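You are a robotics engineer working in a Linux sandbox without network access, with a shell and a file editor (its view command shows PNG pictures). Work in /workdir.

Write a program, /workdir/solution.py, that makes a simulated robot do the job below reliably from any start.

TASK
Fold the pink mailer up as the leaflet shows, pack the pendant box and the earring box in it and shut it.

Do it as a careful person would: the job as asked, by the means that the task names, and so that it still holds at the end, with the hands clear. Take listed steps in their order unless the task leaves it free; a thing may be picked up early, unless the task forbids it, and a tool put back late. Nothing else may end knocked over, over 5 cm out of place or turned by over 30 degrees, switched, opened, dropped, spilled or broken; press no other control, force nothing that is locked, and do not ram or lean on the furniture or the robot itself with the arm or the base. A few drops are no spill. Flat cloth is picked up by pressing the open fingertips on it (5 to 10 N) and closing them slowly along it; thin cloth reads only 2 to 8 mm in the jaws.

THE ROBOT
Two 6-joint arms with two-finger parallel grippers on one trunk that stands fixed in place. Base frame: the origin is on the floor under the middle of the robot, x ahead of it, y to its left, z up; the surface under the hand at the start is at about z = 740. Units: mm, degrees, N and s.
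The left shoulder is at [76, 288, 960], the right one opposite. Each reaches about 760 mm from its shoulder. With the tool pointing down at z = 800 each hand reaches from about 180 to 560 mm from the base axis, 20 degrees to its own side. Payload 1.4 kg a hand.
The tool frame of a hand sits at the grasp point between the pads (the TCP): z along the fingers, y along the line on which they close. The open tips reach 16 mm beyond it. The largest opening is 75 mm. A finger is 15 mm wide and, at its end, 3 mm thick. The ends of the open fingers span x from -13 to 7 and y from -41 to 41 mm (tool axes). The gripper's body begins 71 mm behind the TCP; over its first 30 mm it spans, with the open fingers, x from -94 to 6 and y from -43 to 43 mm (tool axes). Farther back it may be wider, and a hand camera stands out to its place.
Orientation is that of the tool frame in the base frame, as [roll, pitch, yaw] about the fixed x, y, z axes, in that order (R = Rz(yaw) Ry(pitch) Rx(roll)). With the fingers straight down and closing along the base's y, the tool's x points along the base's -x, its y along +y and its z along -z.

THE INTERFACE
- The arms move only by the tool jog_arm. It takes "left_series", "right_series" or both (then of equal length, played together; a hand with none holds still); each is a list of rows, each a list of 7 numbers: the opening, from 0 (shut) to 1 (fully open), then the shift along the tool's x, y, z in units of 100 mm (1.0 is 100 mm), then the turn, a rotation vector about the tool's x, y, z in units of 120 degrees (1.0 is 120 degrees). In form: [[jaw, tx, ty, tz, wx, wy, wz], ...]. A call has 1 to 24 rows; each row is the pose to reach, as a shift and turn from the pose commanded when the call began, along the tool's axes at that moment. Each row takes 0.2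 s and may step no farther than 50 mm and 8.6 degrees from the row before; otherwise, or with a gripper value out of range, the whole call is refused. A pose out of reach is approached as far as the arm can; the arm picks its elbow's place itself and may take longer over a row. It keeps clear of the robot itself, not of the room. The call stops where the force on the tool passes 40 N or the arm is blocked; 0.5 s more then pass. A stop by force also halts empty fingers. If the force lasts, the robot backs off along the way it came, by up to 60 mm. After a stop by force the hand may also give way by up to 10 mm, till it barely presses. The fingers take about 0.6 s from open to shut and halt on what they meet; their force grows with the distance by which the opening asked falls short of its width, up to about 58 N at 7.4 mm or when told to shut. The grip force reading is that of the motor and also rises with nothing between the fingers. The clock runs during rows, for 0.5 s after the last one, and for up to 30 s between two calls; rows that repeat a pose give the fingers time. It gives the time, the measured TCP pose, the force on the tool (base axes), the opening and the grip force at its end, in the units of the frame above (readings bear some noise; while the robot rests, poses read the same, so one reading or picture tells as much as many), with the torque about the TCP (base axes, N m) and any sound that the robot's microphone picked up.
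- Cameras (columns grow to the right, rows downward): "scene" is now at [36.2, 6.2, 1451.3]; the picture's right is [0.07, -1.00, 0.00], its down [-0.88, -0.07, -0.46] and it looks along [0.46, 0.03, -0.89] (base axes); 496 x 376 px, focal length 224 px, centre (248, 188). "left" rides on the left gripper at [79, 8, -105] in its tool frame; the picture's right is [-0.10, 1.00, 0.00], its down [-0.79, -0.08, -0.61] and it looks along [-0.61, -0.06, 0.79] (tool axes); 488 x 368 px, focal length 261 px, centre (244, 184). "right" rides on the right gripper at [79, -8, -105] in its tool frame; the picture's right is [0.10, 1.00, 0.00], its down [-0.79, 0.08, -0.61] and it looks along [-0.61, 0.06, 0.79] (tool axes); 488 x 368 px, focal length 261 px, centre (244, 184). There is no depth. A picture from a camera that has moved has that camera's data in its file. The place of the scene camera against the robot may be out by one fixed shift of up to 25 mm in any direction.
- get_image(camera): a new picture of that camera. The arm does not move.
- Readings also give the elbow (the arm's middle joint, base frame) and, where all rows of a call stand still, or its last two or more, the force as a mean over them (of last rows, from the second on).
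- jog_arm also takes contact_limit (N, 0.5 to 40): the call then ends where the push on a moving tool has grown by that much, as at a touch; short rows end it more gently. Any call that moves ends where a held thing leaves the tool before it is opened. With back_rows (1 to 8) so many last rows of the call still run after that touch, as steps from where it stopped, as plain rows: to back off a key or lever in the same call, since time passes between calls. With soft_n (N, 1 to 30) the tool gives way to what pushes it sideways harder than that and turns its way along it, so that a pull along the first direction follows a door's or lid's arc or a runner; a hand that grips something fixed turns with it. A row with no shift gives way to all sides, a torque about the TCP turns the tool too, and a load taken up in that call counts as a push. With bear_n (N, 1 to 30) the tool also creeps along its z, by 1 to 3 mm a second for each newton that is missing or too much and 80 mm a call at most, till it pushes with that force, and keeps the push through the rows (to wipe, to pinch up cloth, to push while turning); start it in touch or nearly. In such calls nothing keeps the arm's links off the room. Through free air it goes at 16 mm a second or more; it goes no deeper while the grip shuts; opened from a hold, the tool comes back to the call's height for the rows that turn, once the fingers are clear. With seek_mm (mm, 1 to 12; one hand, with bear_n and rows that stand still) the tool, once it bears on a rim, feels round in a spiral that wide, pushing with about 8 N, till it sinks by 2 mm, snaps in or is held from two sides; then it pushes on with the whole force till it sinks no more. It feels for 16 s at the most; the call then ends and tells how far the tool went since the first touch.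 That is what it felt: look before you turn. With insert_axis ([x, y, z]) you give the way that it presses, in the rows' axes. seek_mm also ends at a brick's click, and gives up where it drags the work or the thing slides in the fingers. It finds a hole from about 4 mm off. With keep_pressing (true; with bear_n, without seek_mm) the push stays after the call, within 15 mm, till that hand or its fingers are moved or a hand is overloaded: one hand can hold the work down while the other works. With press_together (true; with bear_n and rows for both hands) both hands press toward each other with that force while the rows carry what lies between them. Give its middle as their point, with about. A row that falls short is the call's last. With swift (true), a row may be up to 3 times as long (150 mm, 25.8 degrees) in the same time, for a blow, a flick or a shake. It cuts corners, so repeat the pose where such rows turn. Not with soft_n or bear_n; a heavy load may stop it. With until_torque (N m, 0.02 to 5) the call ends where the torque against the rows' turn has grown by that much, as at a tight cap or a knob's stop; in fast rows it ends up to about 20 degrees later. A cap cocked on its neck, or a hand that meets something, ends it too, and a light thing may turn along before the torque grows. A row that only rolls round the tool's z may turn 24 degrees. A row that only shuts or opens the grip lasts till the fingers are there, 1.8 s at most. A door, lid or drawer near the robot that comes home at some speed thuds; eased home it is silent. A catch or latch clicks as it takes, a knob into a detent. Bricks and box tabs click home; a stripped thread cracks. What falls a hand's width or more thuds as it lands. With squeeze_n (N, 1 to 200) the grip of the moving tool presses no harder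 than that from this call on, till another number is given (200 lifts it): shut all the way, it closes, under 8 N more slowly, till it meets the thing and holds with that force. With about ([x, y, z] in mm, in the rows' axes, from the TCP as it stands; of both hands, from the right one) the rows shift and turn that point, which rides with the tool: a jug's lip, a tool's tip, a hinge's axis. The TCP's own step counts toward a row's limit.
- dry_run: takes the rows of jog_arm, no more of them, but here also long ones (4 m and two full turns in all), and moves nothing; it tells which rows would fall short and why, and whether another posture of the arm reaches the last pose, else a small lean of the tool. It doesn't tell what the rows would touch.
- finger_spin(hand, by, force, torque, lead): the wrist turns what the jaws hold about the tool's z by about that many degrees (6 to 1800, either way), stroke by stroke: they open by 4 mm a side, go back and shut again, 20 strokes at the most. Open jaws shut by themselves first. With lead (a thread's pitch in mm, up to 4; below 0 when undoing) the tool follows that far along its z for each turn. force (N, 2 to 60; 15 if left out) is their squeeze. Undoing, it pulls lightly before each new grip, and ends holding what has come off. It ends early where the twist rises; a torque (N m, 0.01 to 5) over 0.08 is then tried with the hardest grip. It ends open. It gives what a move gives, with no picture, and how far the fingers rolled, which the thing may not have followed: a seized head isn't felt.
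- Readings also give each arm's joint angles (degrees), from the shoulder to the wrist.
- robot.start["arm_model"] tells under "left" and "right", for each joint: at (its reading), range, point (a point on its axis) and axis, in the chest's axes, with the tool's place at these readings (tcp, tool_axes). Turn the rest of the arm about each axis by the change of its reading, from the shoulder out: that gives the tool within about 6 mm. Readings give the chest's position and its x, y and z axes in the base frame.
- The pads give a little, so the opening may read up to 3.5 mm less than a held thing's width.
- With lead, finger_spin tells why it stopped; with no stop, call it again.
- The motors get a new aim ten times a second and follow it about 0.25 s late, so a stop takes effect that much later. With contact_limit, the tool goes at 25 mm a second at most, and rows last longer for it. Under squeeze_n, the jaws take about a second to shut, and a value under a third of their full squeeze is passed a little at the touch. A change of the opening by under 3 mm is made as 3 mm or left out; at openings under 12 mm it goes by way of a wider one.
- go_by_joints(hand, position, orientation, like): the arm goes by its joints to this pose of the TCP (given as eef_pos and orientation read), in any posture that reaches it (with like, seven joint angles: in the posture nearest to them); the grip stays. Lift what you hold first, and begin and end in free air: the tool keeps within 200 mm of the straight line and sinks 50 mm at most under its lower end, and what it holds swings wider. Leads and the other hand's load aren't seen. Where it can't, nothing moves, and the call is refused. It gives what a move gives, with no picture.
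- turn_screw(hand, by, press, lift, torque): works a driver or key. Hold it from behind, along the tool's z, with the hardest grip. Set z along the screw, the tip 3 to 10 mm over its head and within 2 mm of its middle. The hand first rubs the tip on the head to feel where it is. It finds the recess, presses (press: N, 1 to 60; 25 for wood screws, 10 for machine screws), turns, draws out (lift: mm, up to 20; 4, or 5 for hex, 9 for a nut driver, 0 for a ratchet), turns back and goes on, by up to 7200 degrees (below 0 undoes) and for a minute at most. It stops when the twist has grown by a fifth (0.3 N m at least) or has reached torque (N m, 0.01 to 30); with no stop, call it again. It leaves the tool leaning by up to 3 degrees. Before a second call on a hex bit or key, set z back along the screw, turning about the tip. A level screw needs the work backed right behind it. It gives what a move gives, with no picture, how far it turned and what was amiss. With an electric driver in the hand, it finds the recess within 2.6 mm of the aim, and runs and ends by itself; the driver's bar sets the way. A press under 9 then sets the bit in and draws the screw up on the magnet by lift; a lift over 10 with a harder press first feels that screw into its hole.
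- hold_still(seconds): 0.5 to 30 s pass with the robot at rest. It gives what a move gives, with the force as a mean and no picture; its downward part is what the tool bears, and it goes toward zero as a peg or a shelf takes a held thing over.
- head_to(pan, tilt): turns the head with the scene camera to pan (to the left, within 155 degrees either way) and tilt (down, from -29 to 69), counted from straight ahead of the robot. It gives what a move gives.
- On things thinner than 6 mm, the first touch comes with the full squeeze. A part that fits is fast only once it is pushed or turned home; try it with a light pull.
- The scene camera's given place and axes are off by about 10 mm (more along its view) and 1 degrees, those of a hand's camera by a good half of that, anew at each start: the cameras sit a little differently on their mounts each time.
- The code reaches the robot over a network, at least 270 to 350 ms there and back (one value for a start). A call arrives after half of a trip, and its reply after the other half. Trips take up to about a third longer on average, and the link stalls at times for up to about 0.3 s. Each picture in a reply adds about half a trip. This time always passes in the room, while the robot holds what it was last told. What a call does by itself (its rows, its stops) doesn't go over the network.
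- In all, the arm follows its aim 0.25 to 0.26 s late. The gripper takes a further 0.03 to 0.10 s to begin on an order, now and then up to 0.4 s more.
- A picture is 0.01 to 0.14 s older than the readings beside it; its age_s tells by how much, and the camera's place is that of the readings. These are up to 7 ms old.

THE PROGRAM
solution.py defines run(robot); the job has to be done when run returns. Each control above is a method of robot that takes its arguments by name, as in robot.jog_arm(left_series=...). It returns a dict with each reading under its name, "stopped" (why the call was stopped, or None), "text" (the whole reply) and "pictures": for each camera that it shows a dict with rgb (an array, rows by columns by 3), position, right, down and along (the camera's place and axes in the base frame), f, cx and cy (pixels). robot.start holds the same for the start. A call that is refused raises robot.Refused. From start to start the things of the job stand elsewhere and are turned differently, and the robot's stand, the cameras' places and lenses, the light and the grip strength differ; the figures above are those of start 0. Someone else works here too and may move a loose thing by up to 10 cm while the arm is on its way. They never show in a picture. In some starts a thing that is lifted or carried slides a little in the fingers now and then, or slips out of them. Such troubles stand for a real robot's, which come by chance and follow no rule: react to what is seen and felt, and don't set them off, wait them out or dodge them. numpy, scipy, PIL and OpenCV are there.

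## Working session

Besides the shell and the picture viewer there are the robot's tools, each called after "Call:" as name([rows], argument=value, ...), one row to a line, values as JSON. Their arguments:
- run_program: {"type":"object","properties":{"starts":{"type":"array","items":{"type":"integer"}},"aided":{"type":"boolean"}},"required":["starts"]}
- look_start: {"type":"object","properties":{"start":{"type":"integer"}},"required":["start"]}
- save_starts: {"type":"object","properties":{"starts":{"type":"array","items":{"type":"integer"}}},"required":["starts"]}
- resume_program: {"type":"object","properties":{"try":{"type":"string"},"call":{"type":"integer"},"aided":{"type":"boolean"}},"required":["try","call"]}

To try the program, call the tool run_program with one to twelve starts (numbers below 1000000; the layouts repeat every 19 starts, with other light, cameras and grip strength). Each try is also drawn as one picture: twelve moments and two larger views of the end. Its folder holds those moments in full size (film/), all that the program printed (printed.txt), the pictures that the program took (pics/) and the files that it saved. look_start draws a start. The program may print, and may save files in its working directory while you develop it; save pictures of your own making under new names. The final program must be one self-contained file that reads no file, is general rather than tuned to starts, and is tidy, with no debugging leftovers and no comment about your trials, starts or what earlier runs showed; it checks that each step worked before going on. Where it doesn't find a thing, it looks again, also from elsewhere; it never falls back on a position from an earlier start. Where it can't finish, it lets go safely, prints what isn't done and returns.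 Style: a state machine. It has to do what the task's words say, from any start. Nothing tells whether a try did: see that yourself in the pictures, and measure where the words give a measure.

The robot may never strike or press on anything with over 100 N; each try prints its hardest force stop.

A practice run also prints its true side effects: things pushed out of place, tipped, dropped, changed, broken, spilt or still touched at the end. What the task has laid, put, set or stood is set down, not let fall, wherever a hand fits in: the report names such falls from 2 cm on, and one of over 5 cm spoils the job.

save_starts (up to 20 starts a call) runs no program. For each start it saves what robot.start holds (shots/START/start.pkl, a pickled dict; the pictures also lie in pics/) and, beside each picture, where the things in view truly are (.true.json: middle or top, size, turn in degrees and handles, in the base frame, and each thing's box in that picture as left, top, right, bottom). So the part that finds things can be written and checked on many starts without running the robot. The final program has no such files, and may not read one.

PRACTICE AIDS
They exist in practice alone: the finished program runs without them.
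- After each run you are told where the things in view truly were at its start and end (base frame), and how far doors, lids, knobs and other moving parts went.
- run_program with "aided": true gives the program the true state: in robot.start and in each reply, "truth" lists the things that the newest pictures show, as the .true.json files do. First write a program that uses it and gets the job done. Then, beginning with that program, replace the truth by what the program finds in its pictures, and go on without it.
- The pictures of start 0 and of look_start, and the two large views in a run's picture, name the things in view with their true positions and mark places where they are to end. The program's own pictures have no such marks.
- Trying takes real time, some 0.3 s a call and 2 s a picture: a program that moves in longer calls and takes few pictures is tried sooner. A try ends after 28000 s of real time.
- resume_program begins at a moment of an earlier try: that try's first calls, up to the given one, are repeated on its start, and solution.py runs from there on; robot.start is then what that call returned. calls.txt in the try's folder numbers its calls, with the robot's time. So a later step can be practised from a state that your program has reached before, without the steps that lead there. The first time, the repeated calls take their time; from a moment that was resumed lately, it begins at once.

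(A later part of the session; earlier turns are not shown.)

```bash
cd /workdir && cat src/e_motion.py src/f_watch.py
```

```text
# ---------------------------------------------------------------- moving the arms

ROBOT_BODY = np.r_[balls(sheet(vec(100, -430, 880), 62 * EX, 860 * EY, 25), 14),
                   balls(sheet(vec(150, -430, 780), 70 * EZ, 860 * EY, 25), 23)]
MOST_ROWS = 24
MOST_LEAD = 100.0    # a command farther ahead of the hand counts as blocked
PARK = {hand: (vec(300, 400 * s, 960), tool(180 + 15 * s)) for hand, s in SIDE.items()}


@dataclass
class Aim:
    """A pose for a hand, in the mailer's frame."""
    place: np.ndarray          # where the working point is to be
    axes: np.ndarray
    jaw: float = 0.0           # opening in mm
    force: tuple = (0, 0, 0)   # what the working point is to push with
    point: tuple = (0, 0, 0)   # the working point, from midway between the tips, in the tool's axes
    folds: dict = field(default_factory=dict)  # the creases that stand otherwise by then

    def moved(self, shift, **changes):
        return replace(self, place=np.add(self.place, shift), **changes)

    def drawn_back(self, distance, **changes):
        return self.moved(-distance * self.axes[:, 2], **changes)

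    def tip(self, mailer):
        return mailer.world(self.place - self.axes @ self.point), mailer.axes @ self.axes


class Motion:
    """Moves the soft arms: each command leads its target by the friction and the load to be expected."""

    def __init__(self, robot):
        self.robot = robot
        self.arms = {hand: Arm(hand, robot.start) for hand in SIDE}
        self.mailer = None
        self.things = {}  # balls that outline the other things on the table

    # -- commands

    def jog(self, series, **options):
        """Plays (joint command, opening) rows of equal number for one hand or both."""
        rows, last = {hand: [] for hand in series}, {hand: self.arms[hand].command for hand in series}
        for step in zip(*series.values()):
            ends = [Chain(hand, [last[hand], q]) for hand, (q, _) in zip(series, step)]
            parts = 1 + int(max(max(norm(c.tcp[1] - c.tcp[0]) / 45, norm(rotvec(c.axes[0].T @ c.axes[1])) / 8)
                                for c in ends))
            for hand, (q, jaw) in zip(series, step):
                rows[hand] += [(between, jaw) for between in np.linspace(last[hand], q, parts + 1)[1:]]
                last[hand] = q
        arguments = {}
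        for hand in rows:
            arm, (commands, jaws) = self.arms[hand], zip(*rows[hand][:MOST_ROWS])
            start, chain = Chain(hand, arm.command), Chain(hand, commands)
            arguments[hand + "_series"] = np.c_[np.clip(np.array(jaws) / OPEN, 0, 1), (chain.tcp - start.tcp) @ start.axes / 100,
                                                rotvec(start.axes.T @ chain.axes) / 120].tolist()
            arm.command, arm.jaw = commands[-1], jaws[-1]
        reply, done = self.robot.jog_arm(**arguments, **options), MOST_ROWS
        for arm in self.arms.values():
            arm.read(reply)
        slip = re.search(r"row (\d+).*left the tool", reply["stopped"] or "")
        if slip:
            done = int(slip[1])
            for hand in rows:
                self.arms[hand].command = self.arms[hand].q
                rows[hand] += rows[hand][-1:]
        elif reply["stopped"] or "short" in reply["text"]:
            for hand in rows:
                self.arms[hand].halt()
            raise Trouble(f"an arm stopped: {reply['stopped'] or 'it fell short of its aim'}")
        if len(rows[hand]) > done:
            self.jog({hand: rest[done:] for hand, rest in rows.items()}, **options)

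    def lead(self, hand, targets, jaws, pushes):
        arm, rows = self.arms[hand], []
        if (joint_margin(np.array(targets)) < np.minimum(1, joint_margin(arm.target) - .5)).any():
            raise Trouble(f"the {hand} hand cannot reach its aim")
        for q, jaw, push in zip(targets, jaws, pushes):
            arm.drift = np.clip(arm.drift + (q - arm.target) / .1, -1, 1)
            arm.target, arm.push = q, push
            rows.append((q + PLAY * arm.drift + arm.trim + push * (1 / STIFFNESS + FLEX), jaw))
        return rows

    def move(self, step=12, least=1, **aims):
        """Takes one hand or both through their aims in straight lines, `step` mm a row."""
        series = {hand: [] for hand in aims}
        for ends in zip(*aims.values()):
            legs = [(self.arms[hand].tip(self.arms[hand].target), aim.tip(self.mailer))
                    for hand, aim in zip(aims, ends)]
            count = max(least, *(int(max(norm(b[0] - a[0]), 3 * norm(rotvec(a[1].T @ b[1]))) / step) + 1
                                 for a, b in legs))
            share = np.linspace(0, 1, count + 1)[1:, None]
            for hand, aim, (a, b) in zip(aims, ends, legs):
                arm = self.arms[hand]
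                targets = arm.posture(a[0] + share * (b[0] - a[0]), a[1] @ turn(share * rotvec(a[1].T @ b[1])))
                chain = Chain(hand, targets[-1])
                push = chain.torques(chain.tcp + chain.axes @ (TIP + aim.point), self.mailer.axes @ aim.force)
                push /= max(1, norm(Chain(hand, targets[-1] + push * (1 / STIFFNESS + FLEX)).tcp - chain.tcp) / MOST_LEAD)
                series[hand] += self.lead(hand, targets, arm.jaw + share[:, 0] * (aim.jaw - arm.jaw),
                                          arm.push + share * (push - arm.push))
                arm.jaw = aim.jaw
        self.jog(series)

    def grip(self, hand, jaw, squeeze=200):
        self.jog({hand: [(self.arms[hand].command, jaw)]}, squeeze_n=squeeze)
        return self.arms[hand].opening

    def settle(self, hand, within=1.2):
        """In free air, trims away what friction has left between the target and the readings."""
        arm = self.arms[hand]
        for _ in range(4):
            if norm(arm.tip()[0] - arm.tip(arm.target)[0]) < within:
                return
            miss = arm.target - arm.q
            off = np.abs(miss) > .08
            arm.drift = np.where(off, np.clip(arm.drift + 1.2 * np.sign(miss), -1, 1), arm.drift)
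            arm.trim = np.clip(arm.trim + .7 * miss * off, -1.2, 1.2)
            self.jog({hand: self.lead(hand, [arm.target], [arm.jaw], [arm.push])})

    def where(self, hand, point=(0, 0, 0)):
        """Where a working point of the hand has got to, in the mailer's frame."""
        arm = self.arms[hand]
        tip, axes = arm.tip(arm.q - FLEX * STIFFNESS * (arm.command - arm.q - PLAY * arm.drift - arm.trim))
        return self.mailer.local(tip + axes @ point)

    def drive(self, hand, aims, most=4.0, within=3.0):
        """Goes through aims against a load, pushing up to `most` N harder wherever the hand lags. Gives the last lag."""
        arm, extra, lag = self.arms[hand], 0.0, 0.0
        for aim in aims:
            way = np.array(aim.force) / max(norm(aim.force), 1e-6)
            for _ in range(3):
                self.move(step=7, least=2, **{hand: [replace(aim, force=aim.force + extra * way)]})
                lag, spent = (aim.place - self.where(hand, aim.point)) @ way, extra >= most
                chain = Chain(hand, arm.q)
                levers = chain.torques(chain.tcp + chain.axes @ TIP, self.mailer.axes @ way)
                give = levers ** 2 @ np.radians(1000 / STIFFNESS + 1000 * FLEX)
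                extra = np.clip(extra + .8 * lag / (give + .5), -norm(aim.force) / 2, most)
                if lag < within or spent:
                    break
        return lag

    # -- free moves

    def posture(self, hand, aim):
        return self.arms[hand].posture(*aim.tip(self.mailer))

    def obstacles(self, hand):
        other = self.arms[OTHER[hand]]
        around = [ROBOT_BODY, other.outline(other.q, other.jaw) + [0, 0, 0, 15], *self.things.values()]
        return np.concatenate(around + ([self.mailer.outline()] if self.mailer else []))

    def room(self, hand, postures, jaw, obstacles):
        arm = self.arms[hand]
        room = [*arm.clearance(postures, jaw, obstacles), *arm.headroom(postures, jaw)]
        if arm.load:
            room.append((norm(obstacles[:, :3] - arm.tip(postures)[0][:, None]) - obstacles[:, 3]).min(1) - arm.load)
        return np.min(room, axis=0)

    def route(self, hand, goal, jaw):
        """Postures between which the arm can go straight by its joints without touching anything."""
        arm, obstacles = self.arms[hand], self.obstacles(hand)
        ends = np.array([arm.target, goal])
        at_ends, tips = self.room(hand, ends, jaw, obstacles), arm.tip(ends)[0]
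        chance = np.random.default_rng(0)

        def spare(postures):
            needed = np.minimum(18, (at_ends[:, None] - 2 + .15 * norm(arm.tip(postures)[0] - tips[:, None])).min(0))
            return np.minimum(self.room(hand, postures, jaw, obstacles) - needed, joint_margin(postures) - 1)

        def free(a, b):
            postures = np.linspace(a, b, int(np.abs(b - a).max() / 2) + 4)
            return all((spare(postures[k::4]) >= 0).all() for k in (2, 0, 1))

        def ways_out(q):
            tip, axes = arm.tip(q)
            shifts = [-b * axes[:, 2] + u * EZ for b, u in ((70, 0), (0, 60), (50, 70), (0, 140), (130, 40))]
            return [[q]] + [[q, p] for p in arm.posture(tip + np.array(shifts), axes) if free(q, p)]

        def grown(tree):
            way = tree[chance.integers(len(tree))]
            tip, axes = arm.tip(way[-1])
            postures = arm.posture(tip + chance.normal(size=(12, 3)) * 45 + 20 * EZ,
                                   turn(chance.normal(size=(12, 3)) * 10) @ axes)
            best = postures[spare(postures).argmax()]
            return [way + [best]] if free(way[-1], best) else []

        outs, ins, park = ways_out(ends[0]), ways_out(goal), arm.posture(*PARK[hand])
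        tried = set()
        for _ in range(250):
            for (i, out), (k, into) in itertools.product(enumerate(outs), enumerate(ins)):
                if (i, k) not in tried and (max(i, k) < 6 or i == len(outs) - 1 and k < 4 or k == len(ins) - 1 and i < 4):
                    tried.add((i, k))
                    if free(out[-1], into[-1]):
                        return out[1:] + into[::-1]
            homeward = [next((way for way in tree[:-4:-1] + tree[:6] if free(way[-1], park)), None) for tree in (outs, ins)]
            if all(homeward):
                return homeward[0][1:] + [park] + homeward[1][::-1]
            outs, ins = (tree + ([] if way else grown(tree)) for tree, way in zip((outs, ins), homeward))
        raise Trouble(f"the {hand} hand finds no free way")

    def swing(self, hand, goal, jaw):
        """Takes an arm through free air to a posture."""
        arm = self.arms[hand]
        if joint_margin(goal) < 1:
            raise Trouble(f"the {hand} hand cannot reach its aim")
        targets, last = [], arm.target
        for q in self.route(hand, goal, max(jaw, arm.jaw)):
            share = np.linspace(0, 1, int(np.abs(q - last).max() / 5) + 3)[1:, None]
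            targets += list(last + (q - last) * (share + share ** 2 * (3 - 2 * share)) / 2)
            last = q
        arm.trim = np.zeros(6)
        self.jog({hand: self.lead(hand, targets, np.linspace(arm.jaw, jaw, len(targets)), np.zeros((len(targets), 6)))})

    def travel(self, hand, aim):
        self.swing(hand, self.posture(hand, aim), aim.jaw)

    def park(self, hand):
        self.swing(hand, self.arms[hand].posture(*PARK[hand]), self.arms[hand].jaw)


# ---------------------------------------------------------------- looking

LEANS = [(0, 0)] + list(itertools.product((12, 24, 36, 46, 55, 64), range(0, 360, 20)))
POSES = np.array([tool(camera, *lean) for camera in range(0, 360, 15) for lean in LEANS])
GAZE = vec(-sin(20), 0, cos(20))  # a hand's camera sees best along this way, past the fingertips
HEAD_POSES = [(10, 62), (-25, 58), (40, 58), (10, 45)]
CALIBRATION_VIEWS = 12


class Watch(Motion):
    """Keeps the models of the cameras, the mailer and the other things true to the pictures."""

    def __init__(self, robot):
        super().__init__(robot)
        self.casts, self.blocks, self.front_edge = {}, {}, None
        self.scene_error = np.zeros(3), np.eye(3)

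    def blockers(self, camera, q=None):
        own = self.arms[camera].blockers(self.arms[camera].q if q is None else q, self.arms[camera].opening)[:3] if camera in SIDE else []
        return own + [part for arm in self.arms.values() if arm.hand != camera for part in arm.blockers(arm.q, arm.opening)]

    def view(self, camera, doubt=None):
        picture = self.robot.get_image(camera=camera)["pictures"][camera]
        if camera not in self.casts:
            self.casts[camera] = colour_cast(picture)
        if camera in SIDE:
            place, axes = self.arms[camera].camera(self.arms[camera].q)
        else:
            place, axes = given_pose(picture)
            place, axes = place + self.scene_error[0], axes @ self.scene_error[1]
        view = View(picture, place, axes, self.blockers(camera), doubt or ((1, .25) if camera in SIDE else (3, .2)), self.casts[camera])
        view.given = given_pose(picture)
        return view

    def viewpoints(self, hand, target, distances, room, poses):
        """Postures in free air in which the hand's camera faces a point from one of these distances."""
        arm = self.arms[hand]
        postures = np.concatenate([arm.posture(target - poses @ (arm.mount[0] + distance * GAZE - TIP), poses)
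                                   for distance in distances])
        postures = postures[joint_margin(postures) > 10]
        if len(postures):
            postures = postures[self.room(hand, postures, arm.jaw, self.obstacles(hand)) > room]
        if not len(postures):
            raise Trouble(f"the {hand} hand finds no place to look from")
        return postures

    def camera_at(self, hand, q):
        return Camera(self.robot.start["pictures"][hand], *self.arms[hand].camera(q), self.blockers(hand, q))

    # -- the table

    def survey(self):
        """Finds the flat blank, the leaflet, the board, the boxes and the table's edge with the scene camera."""
        self.mailer = None
        for hand in SIDE:
            self.park(hand)
        for pan, tilt in HEAD_POSES:
            self.robot.head_to(pan=pan, tilt=tilt)
            view = self.view("scene", (.01, .01))
            mailer, score = find_mailer(view, Mailer(400, 100, 0), 280, 180)
            if score > .6:
                self.mailer, _ = refine(mailer, [view], {"place": 10, "yaw": 3}, (15, 8))
                return self.note_things(view)
        raise Trouble("the mailer is nowhere in sight")

    def note_things(self, view):
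        self.front_edge = find_front_edge(view)
        leaflet, score = find_leaflet(view)
        if score > 1:
            self.things["leaflet"] = leaflet
        for name in SIZES:
            block, score = find_block(view, Block(name, 400, -150, 0, 0 if name == "board" else SIZES["board"][2]), 330)
            if score > 1:
                self.note(block)

    def note(self, block):
        self.blocks[block.name], self.things[block.name] = block, block.outline()

    # -- the cameras' and arms' errors

    def calibrate(self):
        """Looks at the flat blank from many sides with either hand, and fits the arms' errors to what they see."""
        sightings, before = {hand: [] for hand in SIDE}, self.view("scene", (20, 1))
        for hand, arm in self.arms.items():
            self.grip(hand, 0)
            postures = self.viewpoints(hand, self.mailer.world((50, 0, 0)), (210, 300), 50, POSES[::5])
            apart = 1e4 - 1e3 * arm.frame(postures)[1][:, 2, 2] - norm(postures - arm.q)
            while len(sightings[hand]) < CALIBRATION_VIEWS and apart.max() > 0:
                q = postures[apart.argmax()]
                if self.camera_at(hand, q).edges(self.mailer).length.sum() < 750:
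                    apart[apart.argmax()] = 0
                    continue
                apart = np.minimum(apart, norm((postures - q) * [2, 1.5, 1.5, 1, 1, .6]))
                self.swing(hand, q, 0)
                view = self.view(hand, (15, 3))
                _, covariance = refine(self.mailer, [view], {}, (45, 30, 20, 12, 8, 5, 3, 2, 2))
                if view.misfit(self.mailer)[0] < .01:
                    whiten = np.linalg.inv(np.linalg.cholesky(covariance[-6:, -6:] + np.diag(np.repeat([.5, .12], 3) ** 2)))
                    sightings[hand].append((arm.q, self.mailer.local(view.place), self.mailer.axes.T @ view.axes,
                                            whiten @ np.kron(np.eye(2), self.mailer.axes)))
                    worst = self.fit_errors(sightings)
            self.park(hand)
        view = self.view("scene", (20, 1))
        if min(map(len, sightings.values())) < CALIBRATION_VIEWS or worst > 5 or np.mean(view.evidence * before.evidence < 0) > .01:
            raise Trouble("the views of the blank do not agree")
        refine(self.mailer, [view], {}, (45, 30, 20, 12, 8, 5, 4, 4))
        self.scene_error = view.place - view.given[0], view.given[1].T @ view.axes
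        self.note_things(view)

    def fit_errors(self, sightings):
        """Fits both arms' errors and the blank's pose to the sightings. Gives the worst miss, in standard deviations."""
        pose = np.array([self.mailer.x, self.mailer.y, self.mailer.yaw])

        def misses(x):
            mailer, found = Mailer(*x[:3]), [(x[:3] - pose) / [40, 40, 4], x[3:] / np.tile(ERROR_SIZES, 2)]
            for arm, errors in zip(self.arms.values(), x[3:].reshape(2, -1)):
                if sightings[arm.hand]:
                    q, places, axes, whiten = map(np.array, zip(*sightings[arm.hand]))
                    place, turns = arm.camera(q, errors)
                    off = np.c_[places - mailer.local(place), rotvec(axes @ turns.transpose(0, 2, 1) @ mailer.axes)]
                    found.append(np.einsum("nij,nj->ni", whiten, off).ravel())
            return np.concatenate(found)

        fit = least_squares(misses, np.r_[pose, *(arm.errors for arm in self.arms.values())], loss="soft_l1", f_scale=2)
        self.mailer = Mailer(*fit.x[:3])
        for arm, errors in zip(self.arms.values(), fit.x[3:].reshape(2, -1)):
            arm.errors = errors
        return np.abs(fit.fun).max()
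```

```bash
cd /workdir && cat old/f_strokes.py
```

```text
# ---------------------------------------------------------------- planning strokes

LEANS = [(0, 0)] + list(itertools.product((12, 24, 36, 46, 55, 64), range(0, 360, 20)))
POSES = np.array([tool(camera, *lean) for camera in range(0, 360, 15) for lean in LEANS])
FINGER = 3.0         # thickness of a fingertip
ELASTIC = 13.0       # a crease springs back fully from this angle


def corner(axes, way):
    """The point of the shut fingertips that leads when they move that way."""
    lead = np.clip(np.einsum("...i,...ij->...j", way, axes) / .15, -1, 1)
    return vec(1.75 + 6.25 * lead[..., 0], 2 * lead[..., 1], 0)


def lacking(have, need):
    """Cost of having less room than is wanted."""
    return 10 * (np.maximum(need - have, 0) / need) ** 2 + 20 * np.maximum(-have, 0) / need


@dataclass
class Mark:
    """One moment of a stroke: how the mailer stands, where the fingertip is and how it pushes."""
    mailer: Mailer
    place: np.ndarray
    way: np.ndarray
    force: float = 0.0
    gap: float = 0.0     # how far the fingers keep from the card
    slack: float = 8.0   # how far the tip may stay short of its place because the finger's flank touches first

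    def ahead(self, gap=10):
        return replace(self, place=self.place - gap * self.way, force=0, gap=gap)


class Strokes(Motion):
    """Chooses how to hold a hand so that only its fingertips touch the card, and does the basic strokes."""

    def postures(self, hand, places, axes, points=(0, 0, 0)):
        tips = places - np.einsum("...ij,...j->...i", axes, np.asarray(points, float))
        return self.arms[hand].posture(self.mailer.world(tips), self.mailer.axes @ axes)

    def cost(self, hand, postures, jaw, card, untouched=None, others=None, force=(0, 0, 0)):
        """How cramped each posture is, among the card, the other things and the balls `others`."""
        arm, chain = self.arms[hand], Chain(hand, postures)
        commands = postures + (1 / STIFFNESS + FLEX) * chain.torques(chain.tcp + chain.axes @ TIP, force @ self.mailer.axes.T)
        cost = 3 * lacking(np.minimum(joint_margin(postures), joint_margin(commands) + 5), 16)
        cost += lacking(arm.headroom(postures, jaw)[1], 20)
        cost += lacking(np.min(arm.clearance(postures, jaw, np.concatenate([ROBOT_BODY, *self.things.values()])), 0), 30)
        if np.any(force):
            cost += 3 * lacking(np.min(arm.clearance(commands, jaw, ROBOT_BODY), 0), 15)
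            cost += 5 * (norm(Chain(hand, commands).tcp - chain.tcp) / MOST_LEAD) ** 4
        cost += lacking(arm.clearance(postures, jaw, card)[1], 26)
        if untouched is not None and len(untouched):
            cost += lacking(arm.clearance(postures, jaw, untouched)[0], 14)
        if others is not None:
            cost += lacking(np.min(arm.clearance(postures, jaw, others), 0) - 25, 40)
        return cost

    def standing(self, mailer, but=()):
        """The card that stands clear of the table."""
        card = mailer.outline([name for name in PANELS if name not in but] + ["base"])
        return card[card[:, 2] > TABLE + 2 * CARD]

    def best(self, hand, options, touched=(), others=None, bias=0):
        """Of several lists of aims, the one that leaves the most room."""
        costs = np.zeros(len(options)) + bias
        for aims in zip(*options):
            postures = self.postures(hand, *(np.array([getattr(a, k) for a in aims]) for k in ("place", "axes", "point")))
            able = (joint_margin(postures) > 3) & np.isfinite(costs)
            costs[~able] = np.inf
            if able.any():
                costs[able] += self.cost(hand, postures[able], aims[0].jaw, self.mailer.outline(),
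                                         self.standing(self.mailer, touched), others,
                                         np.array([a.force for a in aims])[able])
        self.note(hand, costs.min(), options[costs.argmin()])
        if costs.min() > 400:
            self.explain(hand, options)
            raise Trouble(f"the {hand} hand has no room for its stroke")
        return options[costs.argmin()]

    def plan(self, hand, marks, touched, others=None, poses=POSES):
        """Aims with which the shut fingers push the touched panels through the marks."""
        arm, steps = self.arms[hand], []
        for mark in marks:
            points = corner(poses, mark.way)
            able = joint_margin(self.postures(hand, mark.place, poses, points)) > 4
            axes, points, back = poses[able], points[able], np.full(able.sum(), 40.0)
            pushed = mark.mailer.outline(touched)
            for _ in range(7):
                postures = self.postures(hand, mark.place - back[:, None] * mark.way, axes, points)
                back = np.clip(back - arm.clearance(postures, 0, pushed)[0] + .7 * mark.gap, 0, 40)
            postures = self.postures(hand, mark.place - back[:, None] * mark.way, axes, points)
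            cost = self.cost(hand, postures, 0, mark.mailer.outline(), self.standing(mark.mailer, touched), others,
                             mark.force * mark.way)
            cost += (back / mark.slack) ** 2 + lacking(arm.headroom(postures, 0)[0], 4) + 1e3 * (joint_margin(postures) < 3)
            kept = np.argsort(cost)[:500]
            steps.append([values[kept] for values in (cost, postures, axes, points, back)])
        if min(len(step[0]) for step in steps) == 0:
            raise Trouble(f"the {hand} hand cannot reach the {touched[0]}")
        total, links = steps[0][0], []
        for before, after in zip(steps, steps[1:]):
            change = after[1][:, None] - before[1]
            ways = total + dot(change, change) / 300
            links.append(ways.argmin(1))
            total = ways.min(1) + after[0]
        if total.min() > 150:
            raise Trouble(f"the {hand} hand has no room at the {touched[0]}")
        chosen = [total.argmin()]
        for link in links[::-1]:
            chosen.insert(0, link[chosen[0]])
        aims = [Aim(mark.place - back[k] * mark.way, axes[k], 0, mark.force * mark.way, points[k])
                for mark, (_, _, axes, points, back), k in zip(marks, steps, chosen)]
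        self.note(hand, np.array([s[0][k] for s, k in zip(steps, chosen)]), aims, [s[4][k] for s, k in zip(steps, chosen)])
        return aims

    def swept(self, hand, aims):
        return np.concatenate([self.arms[hand].outline(self.posture(hand, aim), aim.jaw) for aim in aims])

    def mark_on(self, name, angle, point, moment, panel=None):
        """The mark for pushing from outside on a point of the flat blank, with the crease `name` at that angle."""
        mailer = self.mailer.folded({name: angle})
        axes, shift = mailer.frames()[panel or name]
        radius = (vec(*point, 0) - PANELS[name].hinge) @ PANELS[name].outward
        bent = np.clip((angle - self.mailer.folds[name]) / ELASTIC, 0, 1)
        return Mark(mailer, shift + axes @ vec(*point, 0), axes[:, 2], bent * moment / radius)

    # -- holding the card down

    def hold(self, hand, places, card, others, force=20):
        """Pins the mailer to the table with shut fingers, clear of the given card and of the balls `others`."""
        poses = POSES[::3][POSES[::3, 2, 2] < -cos(47)]
        options = [[Aim(vec(*place, CARD), axes, 0, -force * EZ, corner(axes, -EZ))] for place in places for axes in poses]
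        postures = np.concatenate([self.postures(hand, vec(*place, CARD), poses, corner(poses, -EZ)) for place in places])
        able = joint_margin(postures) > 8
        bias = np.tile(8 * (1 + poses[:, 2, 2]), len(places)) + np.where(able, 0, np.inf)
        bias[able] += self.cost(hand, postures[able], 0, card, card)
        aim = replace(self.best(hand, options, others=others, bias=bias)[0], force=0 * EZ)
        self.travel(hand, aim.moved(25 * EZ))
        self.move(**{hand: [aim.moved(3 * EZ)]})
        self.settle(hand, 2)
        self.move(least=2, **{hand: [replace(aim, force=-f * EZ) for f in (3, force / 2, force)]})
        return aim

    def let_go(self, hand, aim):
        self.move(least=2, **{hand: [replace(aim, force=-3 * EZ), aim.moved(25 * EZ)]})

    # -- lifting a flat panel by its edge

    def hook(self, hand, edges, azimuth, angle=30, press=20, squeeze=7):
        """One fingertip pins the card behind a crease while the other draws the panel's edge up."""
        out, axis, half = heading(azimuth), heading(azimuth + 90), 37.0

        def aim(edge, axes, swing=0, width=half, force=0, share=1, jaw=None):
            way = np.sign(axes[:, 1] @ out)
            pin = corner(axes, -EZ) * EX - way * width * EY
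            point = pin + way * width * (1 - share) * EY
            axes = turn(-swing * axis) @ axes
            place = vec(*edge, CARD) - 2 * half * out + axes @ (point - pin)
            return Aim(place, axes, 2 * width if jaw is None else jaw, -force * EZ, point)

        starts = [(edge, turn(2.4 * axis) @ turn(tilt * out) @ tool(azimuth + side), abs(tilt))
                  for edge in edges for tilt in range(-30, 31, 10) for side in (90, -90)]
        options = [[aim(edge, axes, force=press), aim(edge, axes, angle, force=press)] for edge, axes, _ in starts]
        chosen = self.best(hand, options, bias=[(t / 15) ** 2 for *_, t in starts])
        start = next(s[:2] for s, option in zip(starts, options) if option is chosen)
        feeler = aim(*start, -2, share=-1).moved(2.6 * EZ)
        self.travel(hand, feeler.moved(7 * out + 30 * EZ))
        self.move(**{hand: [feeler.moved(7 * out + 3 * EZ)]})
        self.settle(hand)
        self.move(least=3, **{hand: [feeler.moved(7 * out, force=-2.5 * EZ), feeler.moved(-3 * out, force=-2.5 * (EZ + out))]})
        self.show(hand)
        shift = (self.where(hand, feeler.point) - feeler.place) * [1, 1, 0]
        self.move(least=2, **{hand: [aim(*start, force=f, share=s).moved(shift) for f, s in ((press / 2, .2), (press, .6))]})
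        width = min(half, (self.grip(hand, 0, squeeze) or 70) / 2)
        self.show(hand)
        self.move(step=24, **{hand: [aim(*start, swing, width, press, 1, 0).moved(shift) for swing in (0, angle)]})
        self.look_held(hand)
        self.grip(hand, OPEN)
        self.move(**{hand: [aim(*start, .6 * angle).moved(shift), aim(*start, .5 * angle).moved(shift + 45 * EZ)]})

    def scoop(self, name, edge, depth, slope, axes):
        """Aims that slip one finger under a panel's raised edge, tilt the panel to `slope` and close on it."""
        jaw, edge, out = 24, vec(*edge, 0), PANELS[name].outward
        lower = corner(axes, -EZ) * EX - np.sign(axes[2, 1]) * jaw / 2 * EY
        held = self.mailer.folded({name: slope}).place(name, edge - depth * out + CARD / 2 * EZ)
        aim = Aim(edge + 7 * out + FINGER * abs(axes[2, 1]) * EZ, axes, jaw, point=lower)
        return [aim, aim.moved(-13 * out + 1.5 * EZ), replace(aim, place=held, force=EZ - out),
                Aim(held, axes, CARD + 2, EZ - out, lower * EX)]

    def slip_under(self, hand, aims):
        """Feels for the table at the first aim, and goes through the others from just above it."""
        self.travel(hand, aims[0].moved(25 * EZ))
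        self.move(**{hand: [aims[0].moved(5 * EZ)]})
        self.settle(hand)
        self.move(least=4, **{hand: [aims[0].moved(-3 * EZ, force=-1.5 * EZ)]})
        shift = (self.where(hand, aims[0].point) - aims[0].place) * EZ
        print('   table at', shift)
        self.move(least=2, **{hand: [aims[0].moved(shift + 2 * EZ)]})
        self.settle(hand, 1)
        self.show(hand)
        self.move(step=4, least=2, **{hand: [aim.moved(shift) for aim in aims[1:]]})

    def riding(self, aim, name, before, after):
        """Where an aim that rides on a panel comes to when the folds change."""
        (a, p), (b, q) = (self.mailer.folded(folds).frames()[name] for folds in (before, after))
        return replace(aim, place=b @ a.T @ (aim.place - p) + q, axes=b @ a.T @ aim.axes)

    # -- carrying the blank

    def carry(self, x, y, yaw, spot, clamp=5, press=3):
        """Clamps the blank between both hands, by an edge on either side, and slides it over the table."""
        start, goal = self.mailer, Mailer(x, y, yaw, self.mailer.folds)
        aims = {}
        for hand, s in SIDE.items():
            options = []
            for tilt in range(0, 45, 5):
                axes = turn(-tilt * EY) @ tool(180, 11, 90 * s)
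                aim = Aim(vec(spot[0], s * (spot[1] + 1.5), 0), axes, point=(7.5 * min(1, tilt / 10), 0, 0))
                options.append([aim, self.carried(aim, goal)])
            aims[hand] = self.best(hand, options, PANELS, bias=np.arange(len(options)) * .3)[0]
            self.travel(hand, aims[hand].moved((0, 12 * s, 30)))

        def both(make):
            return {hand: make(aims[hand], s) for hand, s in SIDE.items()}

        def along(aim, s):
            poses = np.linspace([start.x, start.y, start.yaw], [x, y, yaw], 9)[1:]
            path = [self.carried(replace(aim, force=(0, -s * clamp, -press)), Mailer(*pose)) for pose in poses]
            way = path[-1].place - aim.place
            return [replace(a, force=a.force + .9 * press * way / max(norm(way), 20)) for a in path]

        self.move(step=6, **both(lambda a, s: [a.moved(12 * s * EY, force=-press * EZ)]))
        self.move(step=3, least=4, **both(lambda a, s: [replace(a, force=(0, -s * f, -press)) for f in (3, clamp + 1)]))
        self.show(*SIDE)
        self.move(step=8, **both(along))
        self.mailer = goal
        self.show(*SIDE)
        self.move(step=8, least=3, **both(lambda a, s: [a.moved(12 * s * EY, force=-EZ), a.moved((0, 24 * s, 8)),
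                                                        a.moved((0, 28 * s, 50))]))

    def carried(self, aim, goal):
        """Where an aim that rides with the mailer comes to when the mailer goes to `goal`."""
        spin = self.mailer.axes.T @ goal.axes
        return replace(aim, place=self.mailer.local(goal.world(aim.place)), axes=spin @ aim.axes, force=spin @ aim.force)
```

```bash
cd /workdir && sed -n 1,230p dev/xlib.py
```

```text
class X(Strokes, Dev2):
    def lift(s, h, wing, edge, wall, force, squeeze, places, skews, twists, depth=25):
        k = SIDE[h]; options = []
        def folds(a): return {wing: 40, wall: a, **({'lid': 6 * min(1, a / 13)} if wall == 'back wall' else {})}
        def ride(aim, a, twist):
            r = s.riding(aim, wing, {wing: 40}, folds(a))
            return replace(r, jaw=0, axes=r.axes @ turn(twist * a / 90 * EY), force=force * s.mailer.folded(folds(a)).frames()[wing][0][:, 2])
        for skew, twist in itertools.product(skews, twists):
            aims = s.scoop(wing, edge, depth, 40, tool(180, 50, 90 * k) @ turn(skew * EY))
            options.append(aims + [ride(aims[-1], a, twist) for a in (13, 30, 50, 70, 96)])
        aims = s.best(h, options, [wing])
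        card = np.concatenate([s.standing(s.mailer.folded({wall: a})) for a in (60, 98)])
        hold = s.hold(OTHER[h], places, card, s.swept(h, aims[2::2]))
        s.slip_under(h, aims[:4]); s.grip(h, 0, squeeze); s.look_held(h)
        s.move(step=10, **{h: aims[4:7]}); s.show(h); s.peek(h, 'scene')
        s.move(step=10, **{h: aims[7:]}); s.show(h); s.peek(h, 'scene')
        rest = replace(aims[6], force=(0, 0, 0))
        s.move(**{h: [replace(aims[7], force=(0, 0, 0)), rest]}); s.move(least=3, **{h: [replace(rest, jaw=40), rest.drawn_back(50, jaw=40)]})
        s.let_go(OTHER[h], hold)
    def clasp(s, h):
        k = SIDE[h]; options = []; up = s.mailer.folded({'front wall': 90})
        for y, lean, cam in itertools.product((25, 35, 45), (0, 10, 20, 30, 40), (90, -90)):
            axes = turn(-3 * EY) @ tool(cam, lean, 90 * k); way = np.sign(axes[0, 1]); tip = corner(axes, -EZ) * EX
            options.append([Aim(vec(x, k * y, CARD), axes, jaw, point=tip + way * jaw / 2 * EY) for x, jaw in ((-48, 66), (-51, 3))])
        others = balls(s.mailer.world(sheet(vec(-100, 0, 60), 200 * EX, 200 * EZ, 20)), -10)
        wide, shut = s.best(h, options, ['front wall'], others)
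        s.travel(h, wide.moved(70 * EZ)); s.move(**{h: [wide.moved(5 * EZ)]}); s.settle(h, 2)
        s.move(least=3, **{h: [replace(wide, force=-4 * EZ)]}); s.show(h)
        s.move(step=2.5, **{h: [replace(shut, force=-4 * EZ)]}); s.grip(h, 0, 40); s.show(h)
        s.move(least=3, **{h: [replace(shut, jaw=0, force=-16 * EZ)]}); s.show(h)
    def now(s, h):
        tip, axes = s.arms[h].tip(s.arms[h].target)
        return Aim(s.mailer.local(tip), s.mailer.axes.T @ axes, s.arms[h].jaw)
    def drag(s, h, x, y, yaw):
        aim = s.now(h); off = s.where(h) - aim.place; start = s.mailer; aim = aim.moved(off * [1, 1, 0])
        s.move(least=2, **{h: [replace(aim, force=-2 * EZ)]})
        s.move(step=10, **{h: [s.carried(replace(aim, force=-2 * EZ), Mailer(*p)) for p in np.linspace([start.x, start.y, start.yaw], [x, y, yaw], 5)[1:]]})
        s.mailer = Mailer(x, y, yaw, start.folds); s.move(least=3, **{h: [replace(aim, force=-16 * EZ)]}); s.show(h)
    def on(s, h, x, front, o, phi, r, out, jaw, force, finger):
        k = SIDE[h]; names = [f'{h} {n}' for n in ('outer wall', 'wall top', 'inner wall')]
        axes, shift = s.mailer.folded(dict(zip(names, (o, phi / 2, phi / 2)))).frames()[names[2]]
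        return Aim(shift + axes @ vec(x, k * (INNER_HINGE + r), 0), turn(-k * out * EX) @ tool(180, front, 180), jaw, force * axes[:, 2], vec(2, finger * k * jaw / 2, 0))
    def raise_wall(s, h):
        k = SIDE[h]; names = [f'{h} {n}' for n in ('outer wall', 'wall top', 'inner wall')]; options = []
        for x, front in itertools.product((-10, 0), (20, 26, 32, 38)):
            aims = s.scoop(names[2], (x, k * WALL_END), 20, 20, tool(180, 52, 90 * k))[:2]
            aims += [s.on(h, x, front * sh, o, phi, 44, out, 26, .8, 1) for o, phi, out, sh in ((0, 18, 52, 0), (12, 22, 52, 0), (30, 24, 50, .3), (50, 24, 44, .6), (70, 24, 36, 1), (90, 26, 30, 1), (90, 55, 26, 1))]
            options.append(aims)
        o = s.arms[OTHER[h]]
        aims = s.best(h, options, names + [f'{h} front ear', f'{h} back ear'], o.outline(o.q, 0))
        s.slip_under(h, aims[:4]); s.look_held(h)
        s.move(step=10, **{h: aims[4:]}); s.look_held(h)
        s.move(step=12, **{h: [replace(a, force=0 * EZ) for a in (aims[-2], aims[-3], aims[-3].drawn_back(45))]})
    def roll(s, h):
        k = SIDE[h]; names = [f'{h} {n}' for n in ('outer wall', 'wall top', 'inner wall')]; options = []
        o0, phi0 = s.mailer.folds[names[0]], s.mailer.folds[names[1]] + s.mailer.folds[names[2]]
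        for x, front in itertools.product((-10, 0, 8), (30, 36, 42)):
            aims = [s.on(h, x, front, o, phi, 42, out, 74, f, -1) for o, phi, out, f in ((o0 - 12, phi0, 20, 0), (o0 + 10, phi0, 20, .8), (90, phi0 + 12, 15, 1), (90, 65, 8, 1.7), (90, 90, 0, 2), (90, 112, 0, 2), (90, 135, 0, 2))]
            aims += [Aim(vec(x, k * 84.5, 32), tool(180, front, 180), 70, point=vec(2, 0, 0))]
            options.append(aims)
        o = s.arms[OTHER[h]]
        aims = s.best(h, options, names + [f'{h} front ear', f'{h} back ear'], o.outline(o.q, 0))
        s.travel(h, aims[0]); s.move(step=8, **{h: aims[1:5]}); s.look_held(h)
        s.move(step=6, **{h: aims[5:]}); s.look_held(h)
        s.grip(h, 0, 16); s.look_held(h)
        s.mailer = s.mailer.folded(dict.fromkeys(names, 90))
    def both_ears(s, h):
        k = SIDE[h]; o = s.arms[OTHER[h]]; options = []; b0 = s.mailer.folds['back wall']; keep = s.mailer
        def top(name, wall, angle, r):
            hgt = np.interp(r, [0, 25.6, 50.3], [115.2, 113.6, 99.3]) * (1 if 'back' in name else -1)
            return keep.folded({wall: angle, name: 90}).place(name, (hgt, k * (EAR_HINGE + r), 1.5))
        def aim(b, rf, rb, lean, **kw):
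            f, p = top(f'{h} front ear', 'front wall', 92, rf), top(f'{h} back ear', 'back wall', b, rb); d = p - f
            return Aim((f + p) / 2, turn(-atan2(d[2], d[0]) * EY) @ tool(90 * k, lean, 90 * k), norm(d) - 4, point=vec(6, 0, -13), **kw)
        for rf, rb, lean in itertools.product((10, 20, 30, 40), (30, 36), (50, 56, 62)):
            options.append([aim(b0, rf, rb, lean), aim(85, rf, rb, lean), aim(93, rf, rb, lean)])
        s.mailer = keep.folded({'back wall': 92})
        aims = s.best(h, options, [f'{h} front ear', f'{h} back ear', 'front wall'], o.outline(o.q, 0)); s.mailer = keep
        print([a.jaw for a in aims])
        s.travel(h, aims[0].moved(25 * EZ)); s.move(**{h: [aims[0].moved(5 * EZ)]}); s.settle(h, 1.5)
        s.move(least=3, **{h: [replace(aims[0], force=-7 * EZ)]}); s.look_held(h)
        s.move(step=1.5, **{h: [replace(a, force=-10 * EZ) for a in aims[1:]]}); s.look_held(h)
        s.move(least=3, **{h: [replace(aims[-1], force=-18 * EZ)]}); s.look_held(h)
    def push(s, h, marks, aims, rest, more=()):
        s.travel(h, aims[0]); s.settle(h, 2.5)
        s.move(step=7, **{h: aims[1:]}); s.show(h); s.peek(h, 'scene', tag='held')
        for f in more:
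            s.move(least=3, **{h: [replace(aims[-1], force=f * marks[-1].way)]}); s.show(h); s.peek(h, 'scene', tag=f'held {f}')
        s.move(step=14, **{h: [replace(a, force=(0, 0, 0)) for a in aims[-2:rest:-1]] + [aims[rest].moved(-8 * marks[rest].way, force=(0, 0, 0))]})
class Y(X):
    def overfold(s, h, name, points, touched, holds, last=168, then=None, bend=False):
        b = s.mailer.folds[name]; keep = s.mailer
        wall = lambda a: np.interp(a, [130, 150, 165], [140, 850, 1050])
        marks = [s.mark_on(name, a, p, wall(a)) for a, p in zip((b, *np.linspace(b + 15, 130, 3), 145, 158, last), points)]
        ears = {f'{k} {name.split()[0]} ear': -70 for k in SIDE}; after = {'lid': -20} if bend else {}
        if bend: marks[-2:] = [replace(m, mailer=m.mailer.folded({'lid': a})) for m, a in zip(marks[-2:], (-20, -36))]
        s.mailer = keep.folded({**dict.fromkeys(ears, -42), **after})
        out = [s.mark_on(name, a, p, 0) for a, p in zip((135, 112, 100), points[2::-1])]; out[-1] = out[-1].ahead(25); s.mailer = keep
        marks[0] = marks[0].ahead(); aims = s.plan(h, marks + out, touched); aims, out = aims[:-3], aims[-3:]
        hold = s.hold(OTHER[h], holds, np.concatenate([s.standing(m.mailer) for m in marks]), s.swept(h, aims))
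        s.travel(h, aims[0]); s.settle(h, 2.5)
        s.move(step=7, **{h: aims[1:-1]}); s.move(step=4, **{h: aims[-1:]}); s.show(h); s.peek(h, 'scene', tag='held')
        if not bend:
            s.move(step=8, **{h: [replace(aims[-4], force=2 * marks[-4].way)]}); s.peek(h, tag='back')
            s.move(step=5, **{h: aims[-3:]}); s.show(h); s.peek(h, tag='held')
            s.move(least=3, **{h: [aims[-1].moved(8 * EX)]}); s.show(h); s.peek(h, tag='held')
            s.move(least=3, **{h: [aims[-1].moved(-12 * EX)]}); s.show(h); s.peek(h, tag='held')
        if then:
            s.let_go(OTHER[h], hold); s.mailer = keep.folded({name: 162, **ears}); then(OTHER[h])
        s.move(step=12, **{h: [replace(aims[-2], force=0 * EZ)] + out})
        s.mailer = s.mailer.folded({name: 98, **dict.fromkeys(ears, -40)}); s.park(h); s.see(cams=('scene', h))
        if not then: s.let_go(OTHER[h], hold)
        s.park(OTHER[h]); s.see(cams=('scene', h))
    def inner_mark(s, name, angle, point, moment, panel=None):
        m = s.mark_on(name, angle, point, moment, panel); r = (vec(*point, 0) - PANELS[name].hinge) @ PANELS[name].outward
        return replace(m, place=m.place + CARD * m.way, way=-m.way, force=np.clip((s.mailer.folds[name] - angle) / ELASTIC, 0, 1) * moment / r)
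    def lid_back(s, h):
        k = SIDE[h]; o = s.arms[OTHER[h]]; wing = f'{h} lid wing'; keep = s.mailer; w0 = keep.folds[wing]
        first = replace(s.inner_mark(wing, w0, (185, k * 122), 0).ahead(8), slack=20)
        marks = [replace(first, place=first.place + 30 * k * EY, gap=0), first, replace(s.inner_mark(wing, -25, (185, k * 105), 50), slack=15)]
        s.mailer = keep.folded({wing: -55}); marks += [s.inner_mark('lid', a, (188, k * 73), 120) for a in (-3, -15, -30, -45)]; s.mailer = keep
        aims = s.plan(h, marks, [wing, 'lid'], o.outline(o.q, 0))
        s.travel(h, aims[0]); s.settle(h, 2.5); s.move(step=8, **{h: aims[1:]}); s.show(h); s.peek('scene', tag='held')
        s.move(step=12, **{h: [replace(a, force=0 * EZ) for a in aims[-2:-4:-1]] + [aims[-3].moved(80 * k * EY + 10 * EZ, force=0 * EZ)]})
        s.mailer = s.mailer.folded({'lid': -22, wing: -20}); s.park(h)
    def lift_front(s, h):
        k = SIDE[h]; options = []; ear, wall = f'{h} front ear', 'front wall'; force = 4
        def ride(aim, a, e, twist):
            r = s.riding(aim, ear, {ear: 40}, {ear: e, wall: a})
            frames = s.mailer.folded({ear: e, wall: a}).frames()
            return replace(r, jaw=0, axes=r.axes @ turn(twist * a / 90 * EY), force=np.interp(e, [0, 40], [2.5, force]) * frames[ear][0][:, 2])
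        for skew, twist in itertools.product((-30, -15, 0, 15), (0, -15, -30, -45, -60)):
            aims = s.scoop(ear, (-104, k * 130), 35, 40, tool(180, 50, 90 * k) @ turn(skew * EY))
            options.append(aims + [ride(aims[-1], a, e, twist) for a, e in ((13, 40), (30, 38), (50, 28), (70, 16), (90, 4), (93, -8), (94, -20))])
        aims = s.best(h, options, [ear])
        card = np.concatenate([s.standing(s.mailer.folded({wall: a})) for a in (60, 98)])
        hold = s.hold(OTHER[h], [(-20, -k * y) for y in (30, 55)], card, s.swept(h, aims[2::2]))
        s.slip_under(h, aims[:4]); s.grip(h, 0, 20); s.look_held(h)
        s.move(step=10, **{h: aims[4:9]}); s.show(h); s.peek(h, 'scene')
        s.move(step=10, **{h: aims[9:]}); s.show(h); s.peek(h, 'scene')
        rest = replace(ride(aims[3], 55, 0, 0), axes=aims[-1].axes, force=0 * EZ)
        s.move(**{h: [rest]}); s.move(least=3, **{h: [replace(rest, jaw=40), rest.drawn_back(50, jaw=40)]})
        s.let_go(OTHER[h], hold)
class Z(Y):
    def insist(s, h, aim, way, within=4, most=6):
        extra = 0
        for _ in range(3):
            miss = (aim.place - s.where(h, aim.point)) @ way
            if miss < within or extra >= most: break
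            extra = min(most, extra + .2 * miss)
            s.move(least=4, **{h: [replace(aim, force=aim.force + extra * way)]}); s.show(h)
    def stroke(s, h, marks, touched):
        o = s.arms[OTHER[h]]
        return s.plan(h, marks, touched, o.outline(o.q, o.jaw))
    def overfold(s, h, name, points, touched, holds, then=None):
        b = s.mailer.folds[name]; keep = s.mailer
        wall = lambda a: np.interp(a, [130, 150, 165], [140, 800, 950])
        marks = [s.mark_on(name, a, p, wall(a)) for a, p in zip((b, *np.linspace(b + 15, 130, 3), 145, 158, 168), points)]
        ears = {f'{k} {name.split()[0]} ear': -70 for k in SIDE}; after = {'lid': -28} if then else {}
        marks[-1] = replace(marks[-1], mailer=marks[-1].mailer.folded({}))
        s.mailer = keep.folded({**dict.fromkeys(ears, -42), **after})
        out = [s.mark_on(name, a, p, 0) for a, p in zip((135, 112, 100), points[3:0:-1])]; out[-1] = out[-1].ahead(25); s.mailer = keep
        marks[0] = marks[0].ahead(); aims = s.plan(h, marks + out, touched); aims, out = aims[:-3], aims[-3:]
        hold = s.hold(OTHER[h], holds, np.concatenate([s.standing(m.mailer) for m in marks]), s.swept(h, aims))
        s.travel(h, aims[0]); s.settle(h, 2.5)
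        s.move(step=7, **{h: aims[1:-2]})
        for k in range(3):
            s.move(step=5, **{h: [aims[-2], aims[-1].moved(5 * marks[-1].mailer.frames()[name][0] @ PANELS[name].outward)]}); s.show(h); s.peek(h, tag='held')
            if (aims[-1].place - s.where(h, aims[-1].point))[2] > -5 or k == 2: break
            s.move(step=8, **{h: [replace(aims[-4], force=2 * marks[-4].way)]})
        if then:
            s.move(least=2, **{h: [replace(aims[-1], force=12 * marks[-1].way)]})
            s.let_go(OTHER[h], hold); s.mailer = keep.folded({name: 160, **ears}); then(OTHER[h])
        s.move(step=12, **{h: [replace(aims[-2], force=0 * EZ)] + out})
        s.mailer = s.mailer.folded({name: 98, **dict.fromkeys(ears, -40)}); s.park(h); s.see(cams=('scene', h))
        if not then: s.let_go(OTHER[h], hold)
        s.park(OTHER[h]); s.see(cams=('scene', h))
    def lid_back(s, h):
        k = SIDE[h]; wing = f'{h} lid wing'; keep = s.mailer; w0 = keep.folds[wing]
        first = replace(s.inner_mark(wing, w0, (185, k * 122), 0).ahead(8), slack=20)
        marks = [replace(first, place=first.place + 30 * k * EY, gap=0), first, replace(s.inner_mark(wing, -25, (185, k * 105), 50), slack=15)]
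        s.mailer = keep.folded({wing: -55}); marks += [s.inner_mark('lid', a, (188, k * 73), 220) for a in (-3, -18, -34, -50)]; s.mailer = keep
        aims = s.stroke(h, marks, [wing, 'lid'])
        s.travel(h, aims[0]); s.settle(h, 2.5); s.move(step=8, **{h: aims[1:]}); s.show(h); s.insist(h, aims[-1], marks[-1].way); s.peek('scene', tag='held')
        s.move(step=12, **{h: [replace(a, force=0 * EZ) for a in aims[-2:-4:-1]] + [aims[-3].moved(80 * k * EY + 10 * EZ, force=0 * EZ)]})
        s.mailer = s.mailer.folded({'lid': -22, wing: -20}); s.park(h)
    def pin(s, h, places, others=None):
        options = [[Aim(vec(*p, CARD), axes, 0, -20 * EZ, corner(axes, -EZ))] for p in places for axes in POSES[::2] if axes[2, 2] < -.7]
        return s.hold(h, replace(s.best(h, options, others=others)[0], force=0 * EZ), 20)
    def ears(s, h):
        k = SIDE[h]
        for n, x in ((f'{h} back ear', 75), (f'{h} front ear', -82)):
            b = s.mailer.folds[n]
            marks = [s.mark_on(n, a, (x, k * 124), 45) for a in (b, *np.linspace(b + 15, 166, 11))]
            marks[0] = marks[0].ahead(); aims = s.stroke(h, marks, [n])
            s.push(h, marks, aims, -6); s.see({n: 85}, (h, 'scene'))
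    def nudge(s, h, name):
        k = SIDE[h]; b = min(s.mailer.folds[name], 88); p = (104 * PANELS[name].outward[0], k * 62)
        marks = [s.mark_on(name, b, p, 0).ahead(12), replace(s.mark_on(name, 94, p, 0), force=1.5)]
        aims = s.stroke(h, marks, [name, f'{h} {name.split()[0]} ear'])
        s.travel(h, aims[0]); s.settle(h, 2.5); s.move(step=5, **{h: aims[1:]}); s.look_held(h)
        s.move(**{h: aims[:1]}); s.see({name: 92}, ('scene', h))
class W(Z):
    def latch(s, h):
        k = SIDE[h]; a = s.now(h); x = a.place[0]
        s.grip(h, 56, 200)
        a = replace(a, place=vec(x, k * 84.5, 12), jaw=56, force=-3 * EZ)
        s.move(step=5, **{h: [a]}); s.grip(h, 0, 40); s.look_held(h)
        s.grip(h, 30, 200); a = replace(a, force=0 * EZ, jaw=30)
        s.move(**{h: [a.drawn_back(75)]})
        top = Aim(vec(0, k * 84.5, 67), a.axes, 3, point=corner(a.axes, -EZ) * EX)
        s.move(least=3, **{h: [top.moved(10 * EZ)]}); s.settle(h, 2)
        s.move(least=3, **{h: [replace(top, force=-f * EZ) for f in (3, 12)]}); s.look_held(h); print([l for l in s.robot.last['text'].split('\n') if 'ound' in l or 'lick' in l])
        s.move(least=3, **{h: [top, top.moved(15 * EZ)]}); s.look_held(h)
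    def take_wall(s, h, press=12):
        k = SIDE[h]; o = s.arms[OTHER[h]]; names = [f'{h} {n}' for n in ('outer wall', 'wall top', 'inner wall', 'front ear', 'back ear')]
        options = [[Aim(vec(x, k * 84.5, 40), turn(-k * out * EX) @ tool(cam, front, 180), 30, -press * EZ)] for x in (-20, -10, 0) for front in (10, 20, 30, 40) for out in (0,) for cam in (180, 0)]
        a = replace(s.best(h, options, names, o.outline(o.q, 0))[0], force=0 * EZ)
        s.travel(h, a.drawn_back(45)); s.settle(h, 2); s.move(**{h: [a]}); s.settle(h, 1.5); s.grip(h, 0, 200); a = replace(a, jaw=0)
        s.move(least=3, **{h: [replace(a, force=-press * EZ)]}); s.look_held(h)
    def unhand(s, h, jaw=26):
        a = s.now(h); s.move(least=3, **{h: [a]}); s.grip(h, jaw, 200); s.move(**{h: [a.moved(70 * EZ, jaw=jaw)]})
    def wing_back(s, h):
        k = SIDE[h]; wing = f'{h} lid wing'; w0 = s.mailer.folds[wing]
        marks = [s.inner_mark(wing, a, (182, k * 120), 70) for a in (w0, w0 - 15, -15, -35, -50)]; marks[0] = marks[0].ahead()
        aims = s.stroke(h, marks, [wing]); s.push(h, marks, aims, 1); s.see({wing: -5}, (h, 'scene'))
    def raise_wall(s, h, press=12):
        k = SIDE[h]; g = OTHER[h]; names = [f'{h} {n}' for n in ('outer wall', 'wall top', 'inner wall')]; options = []
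        for x, front in itertools.product((-10, 0), (20, 26, 32, 38)):
            under = replace(s.on(h, x, 0, 0, 0, 46, 52, 44, 0, 1), force=0 * EZ).moved(8 * EZ)
```

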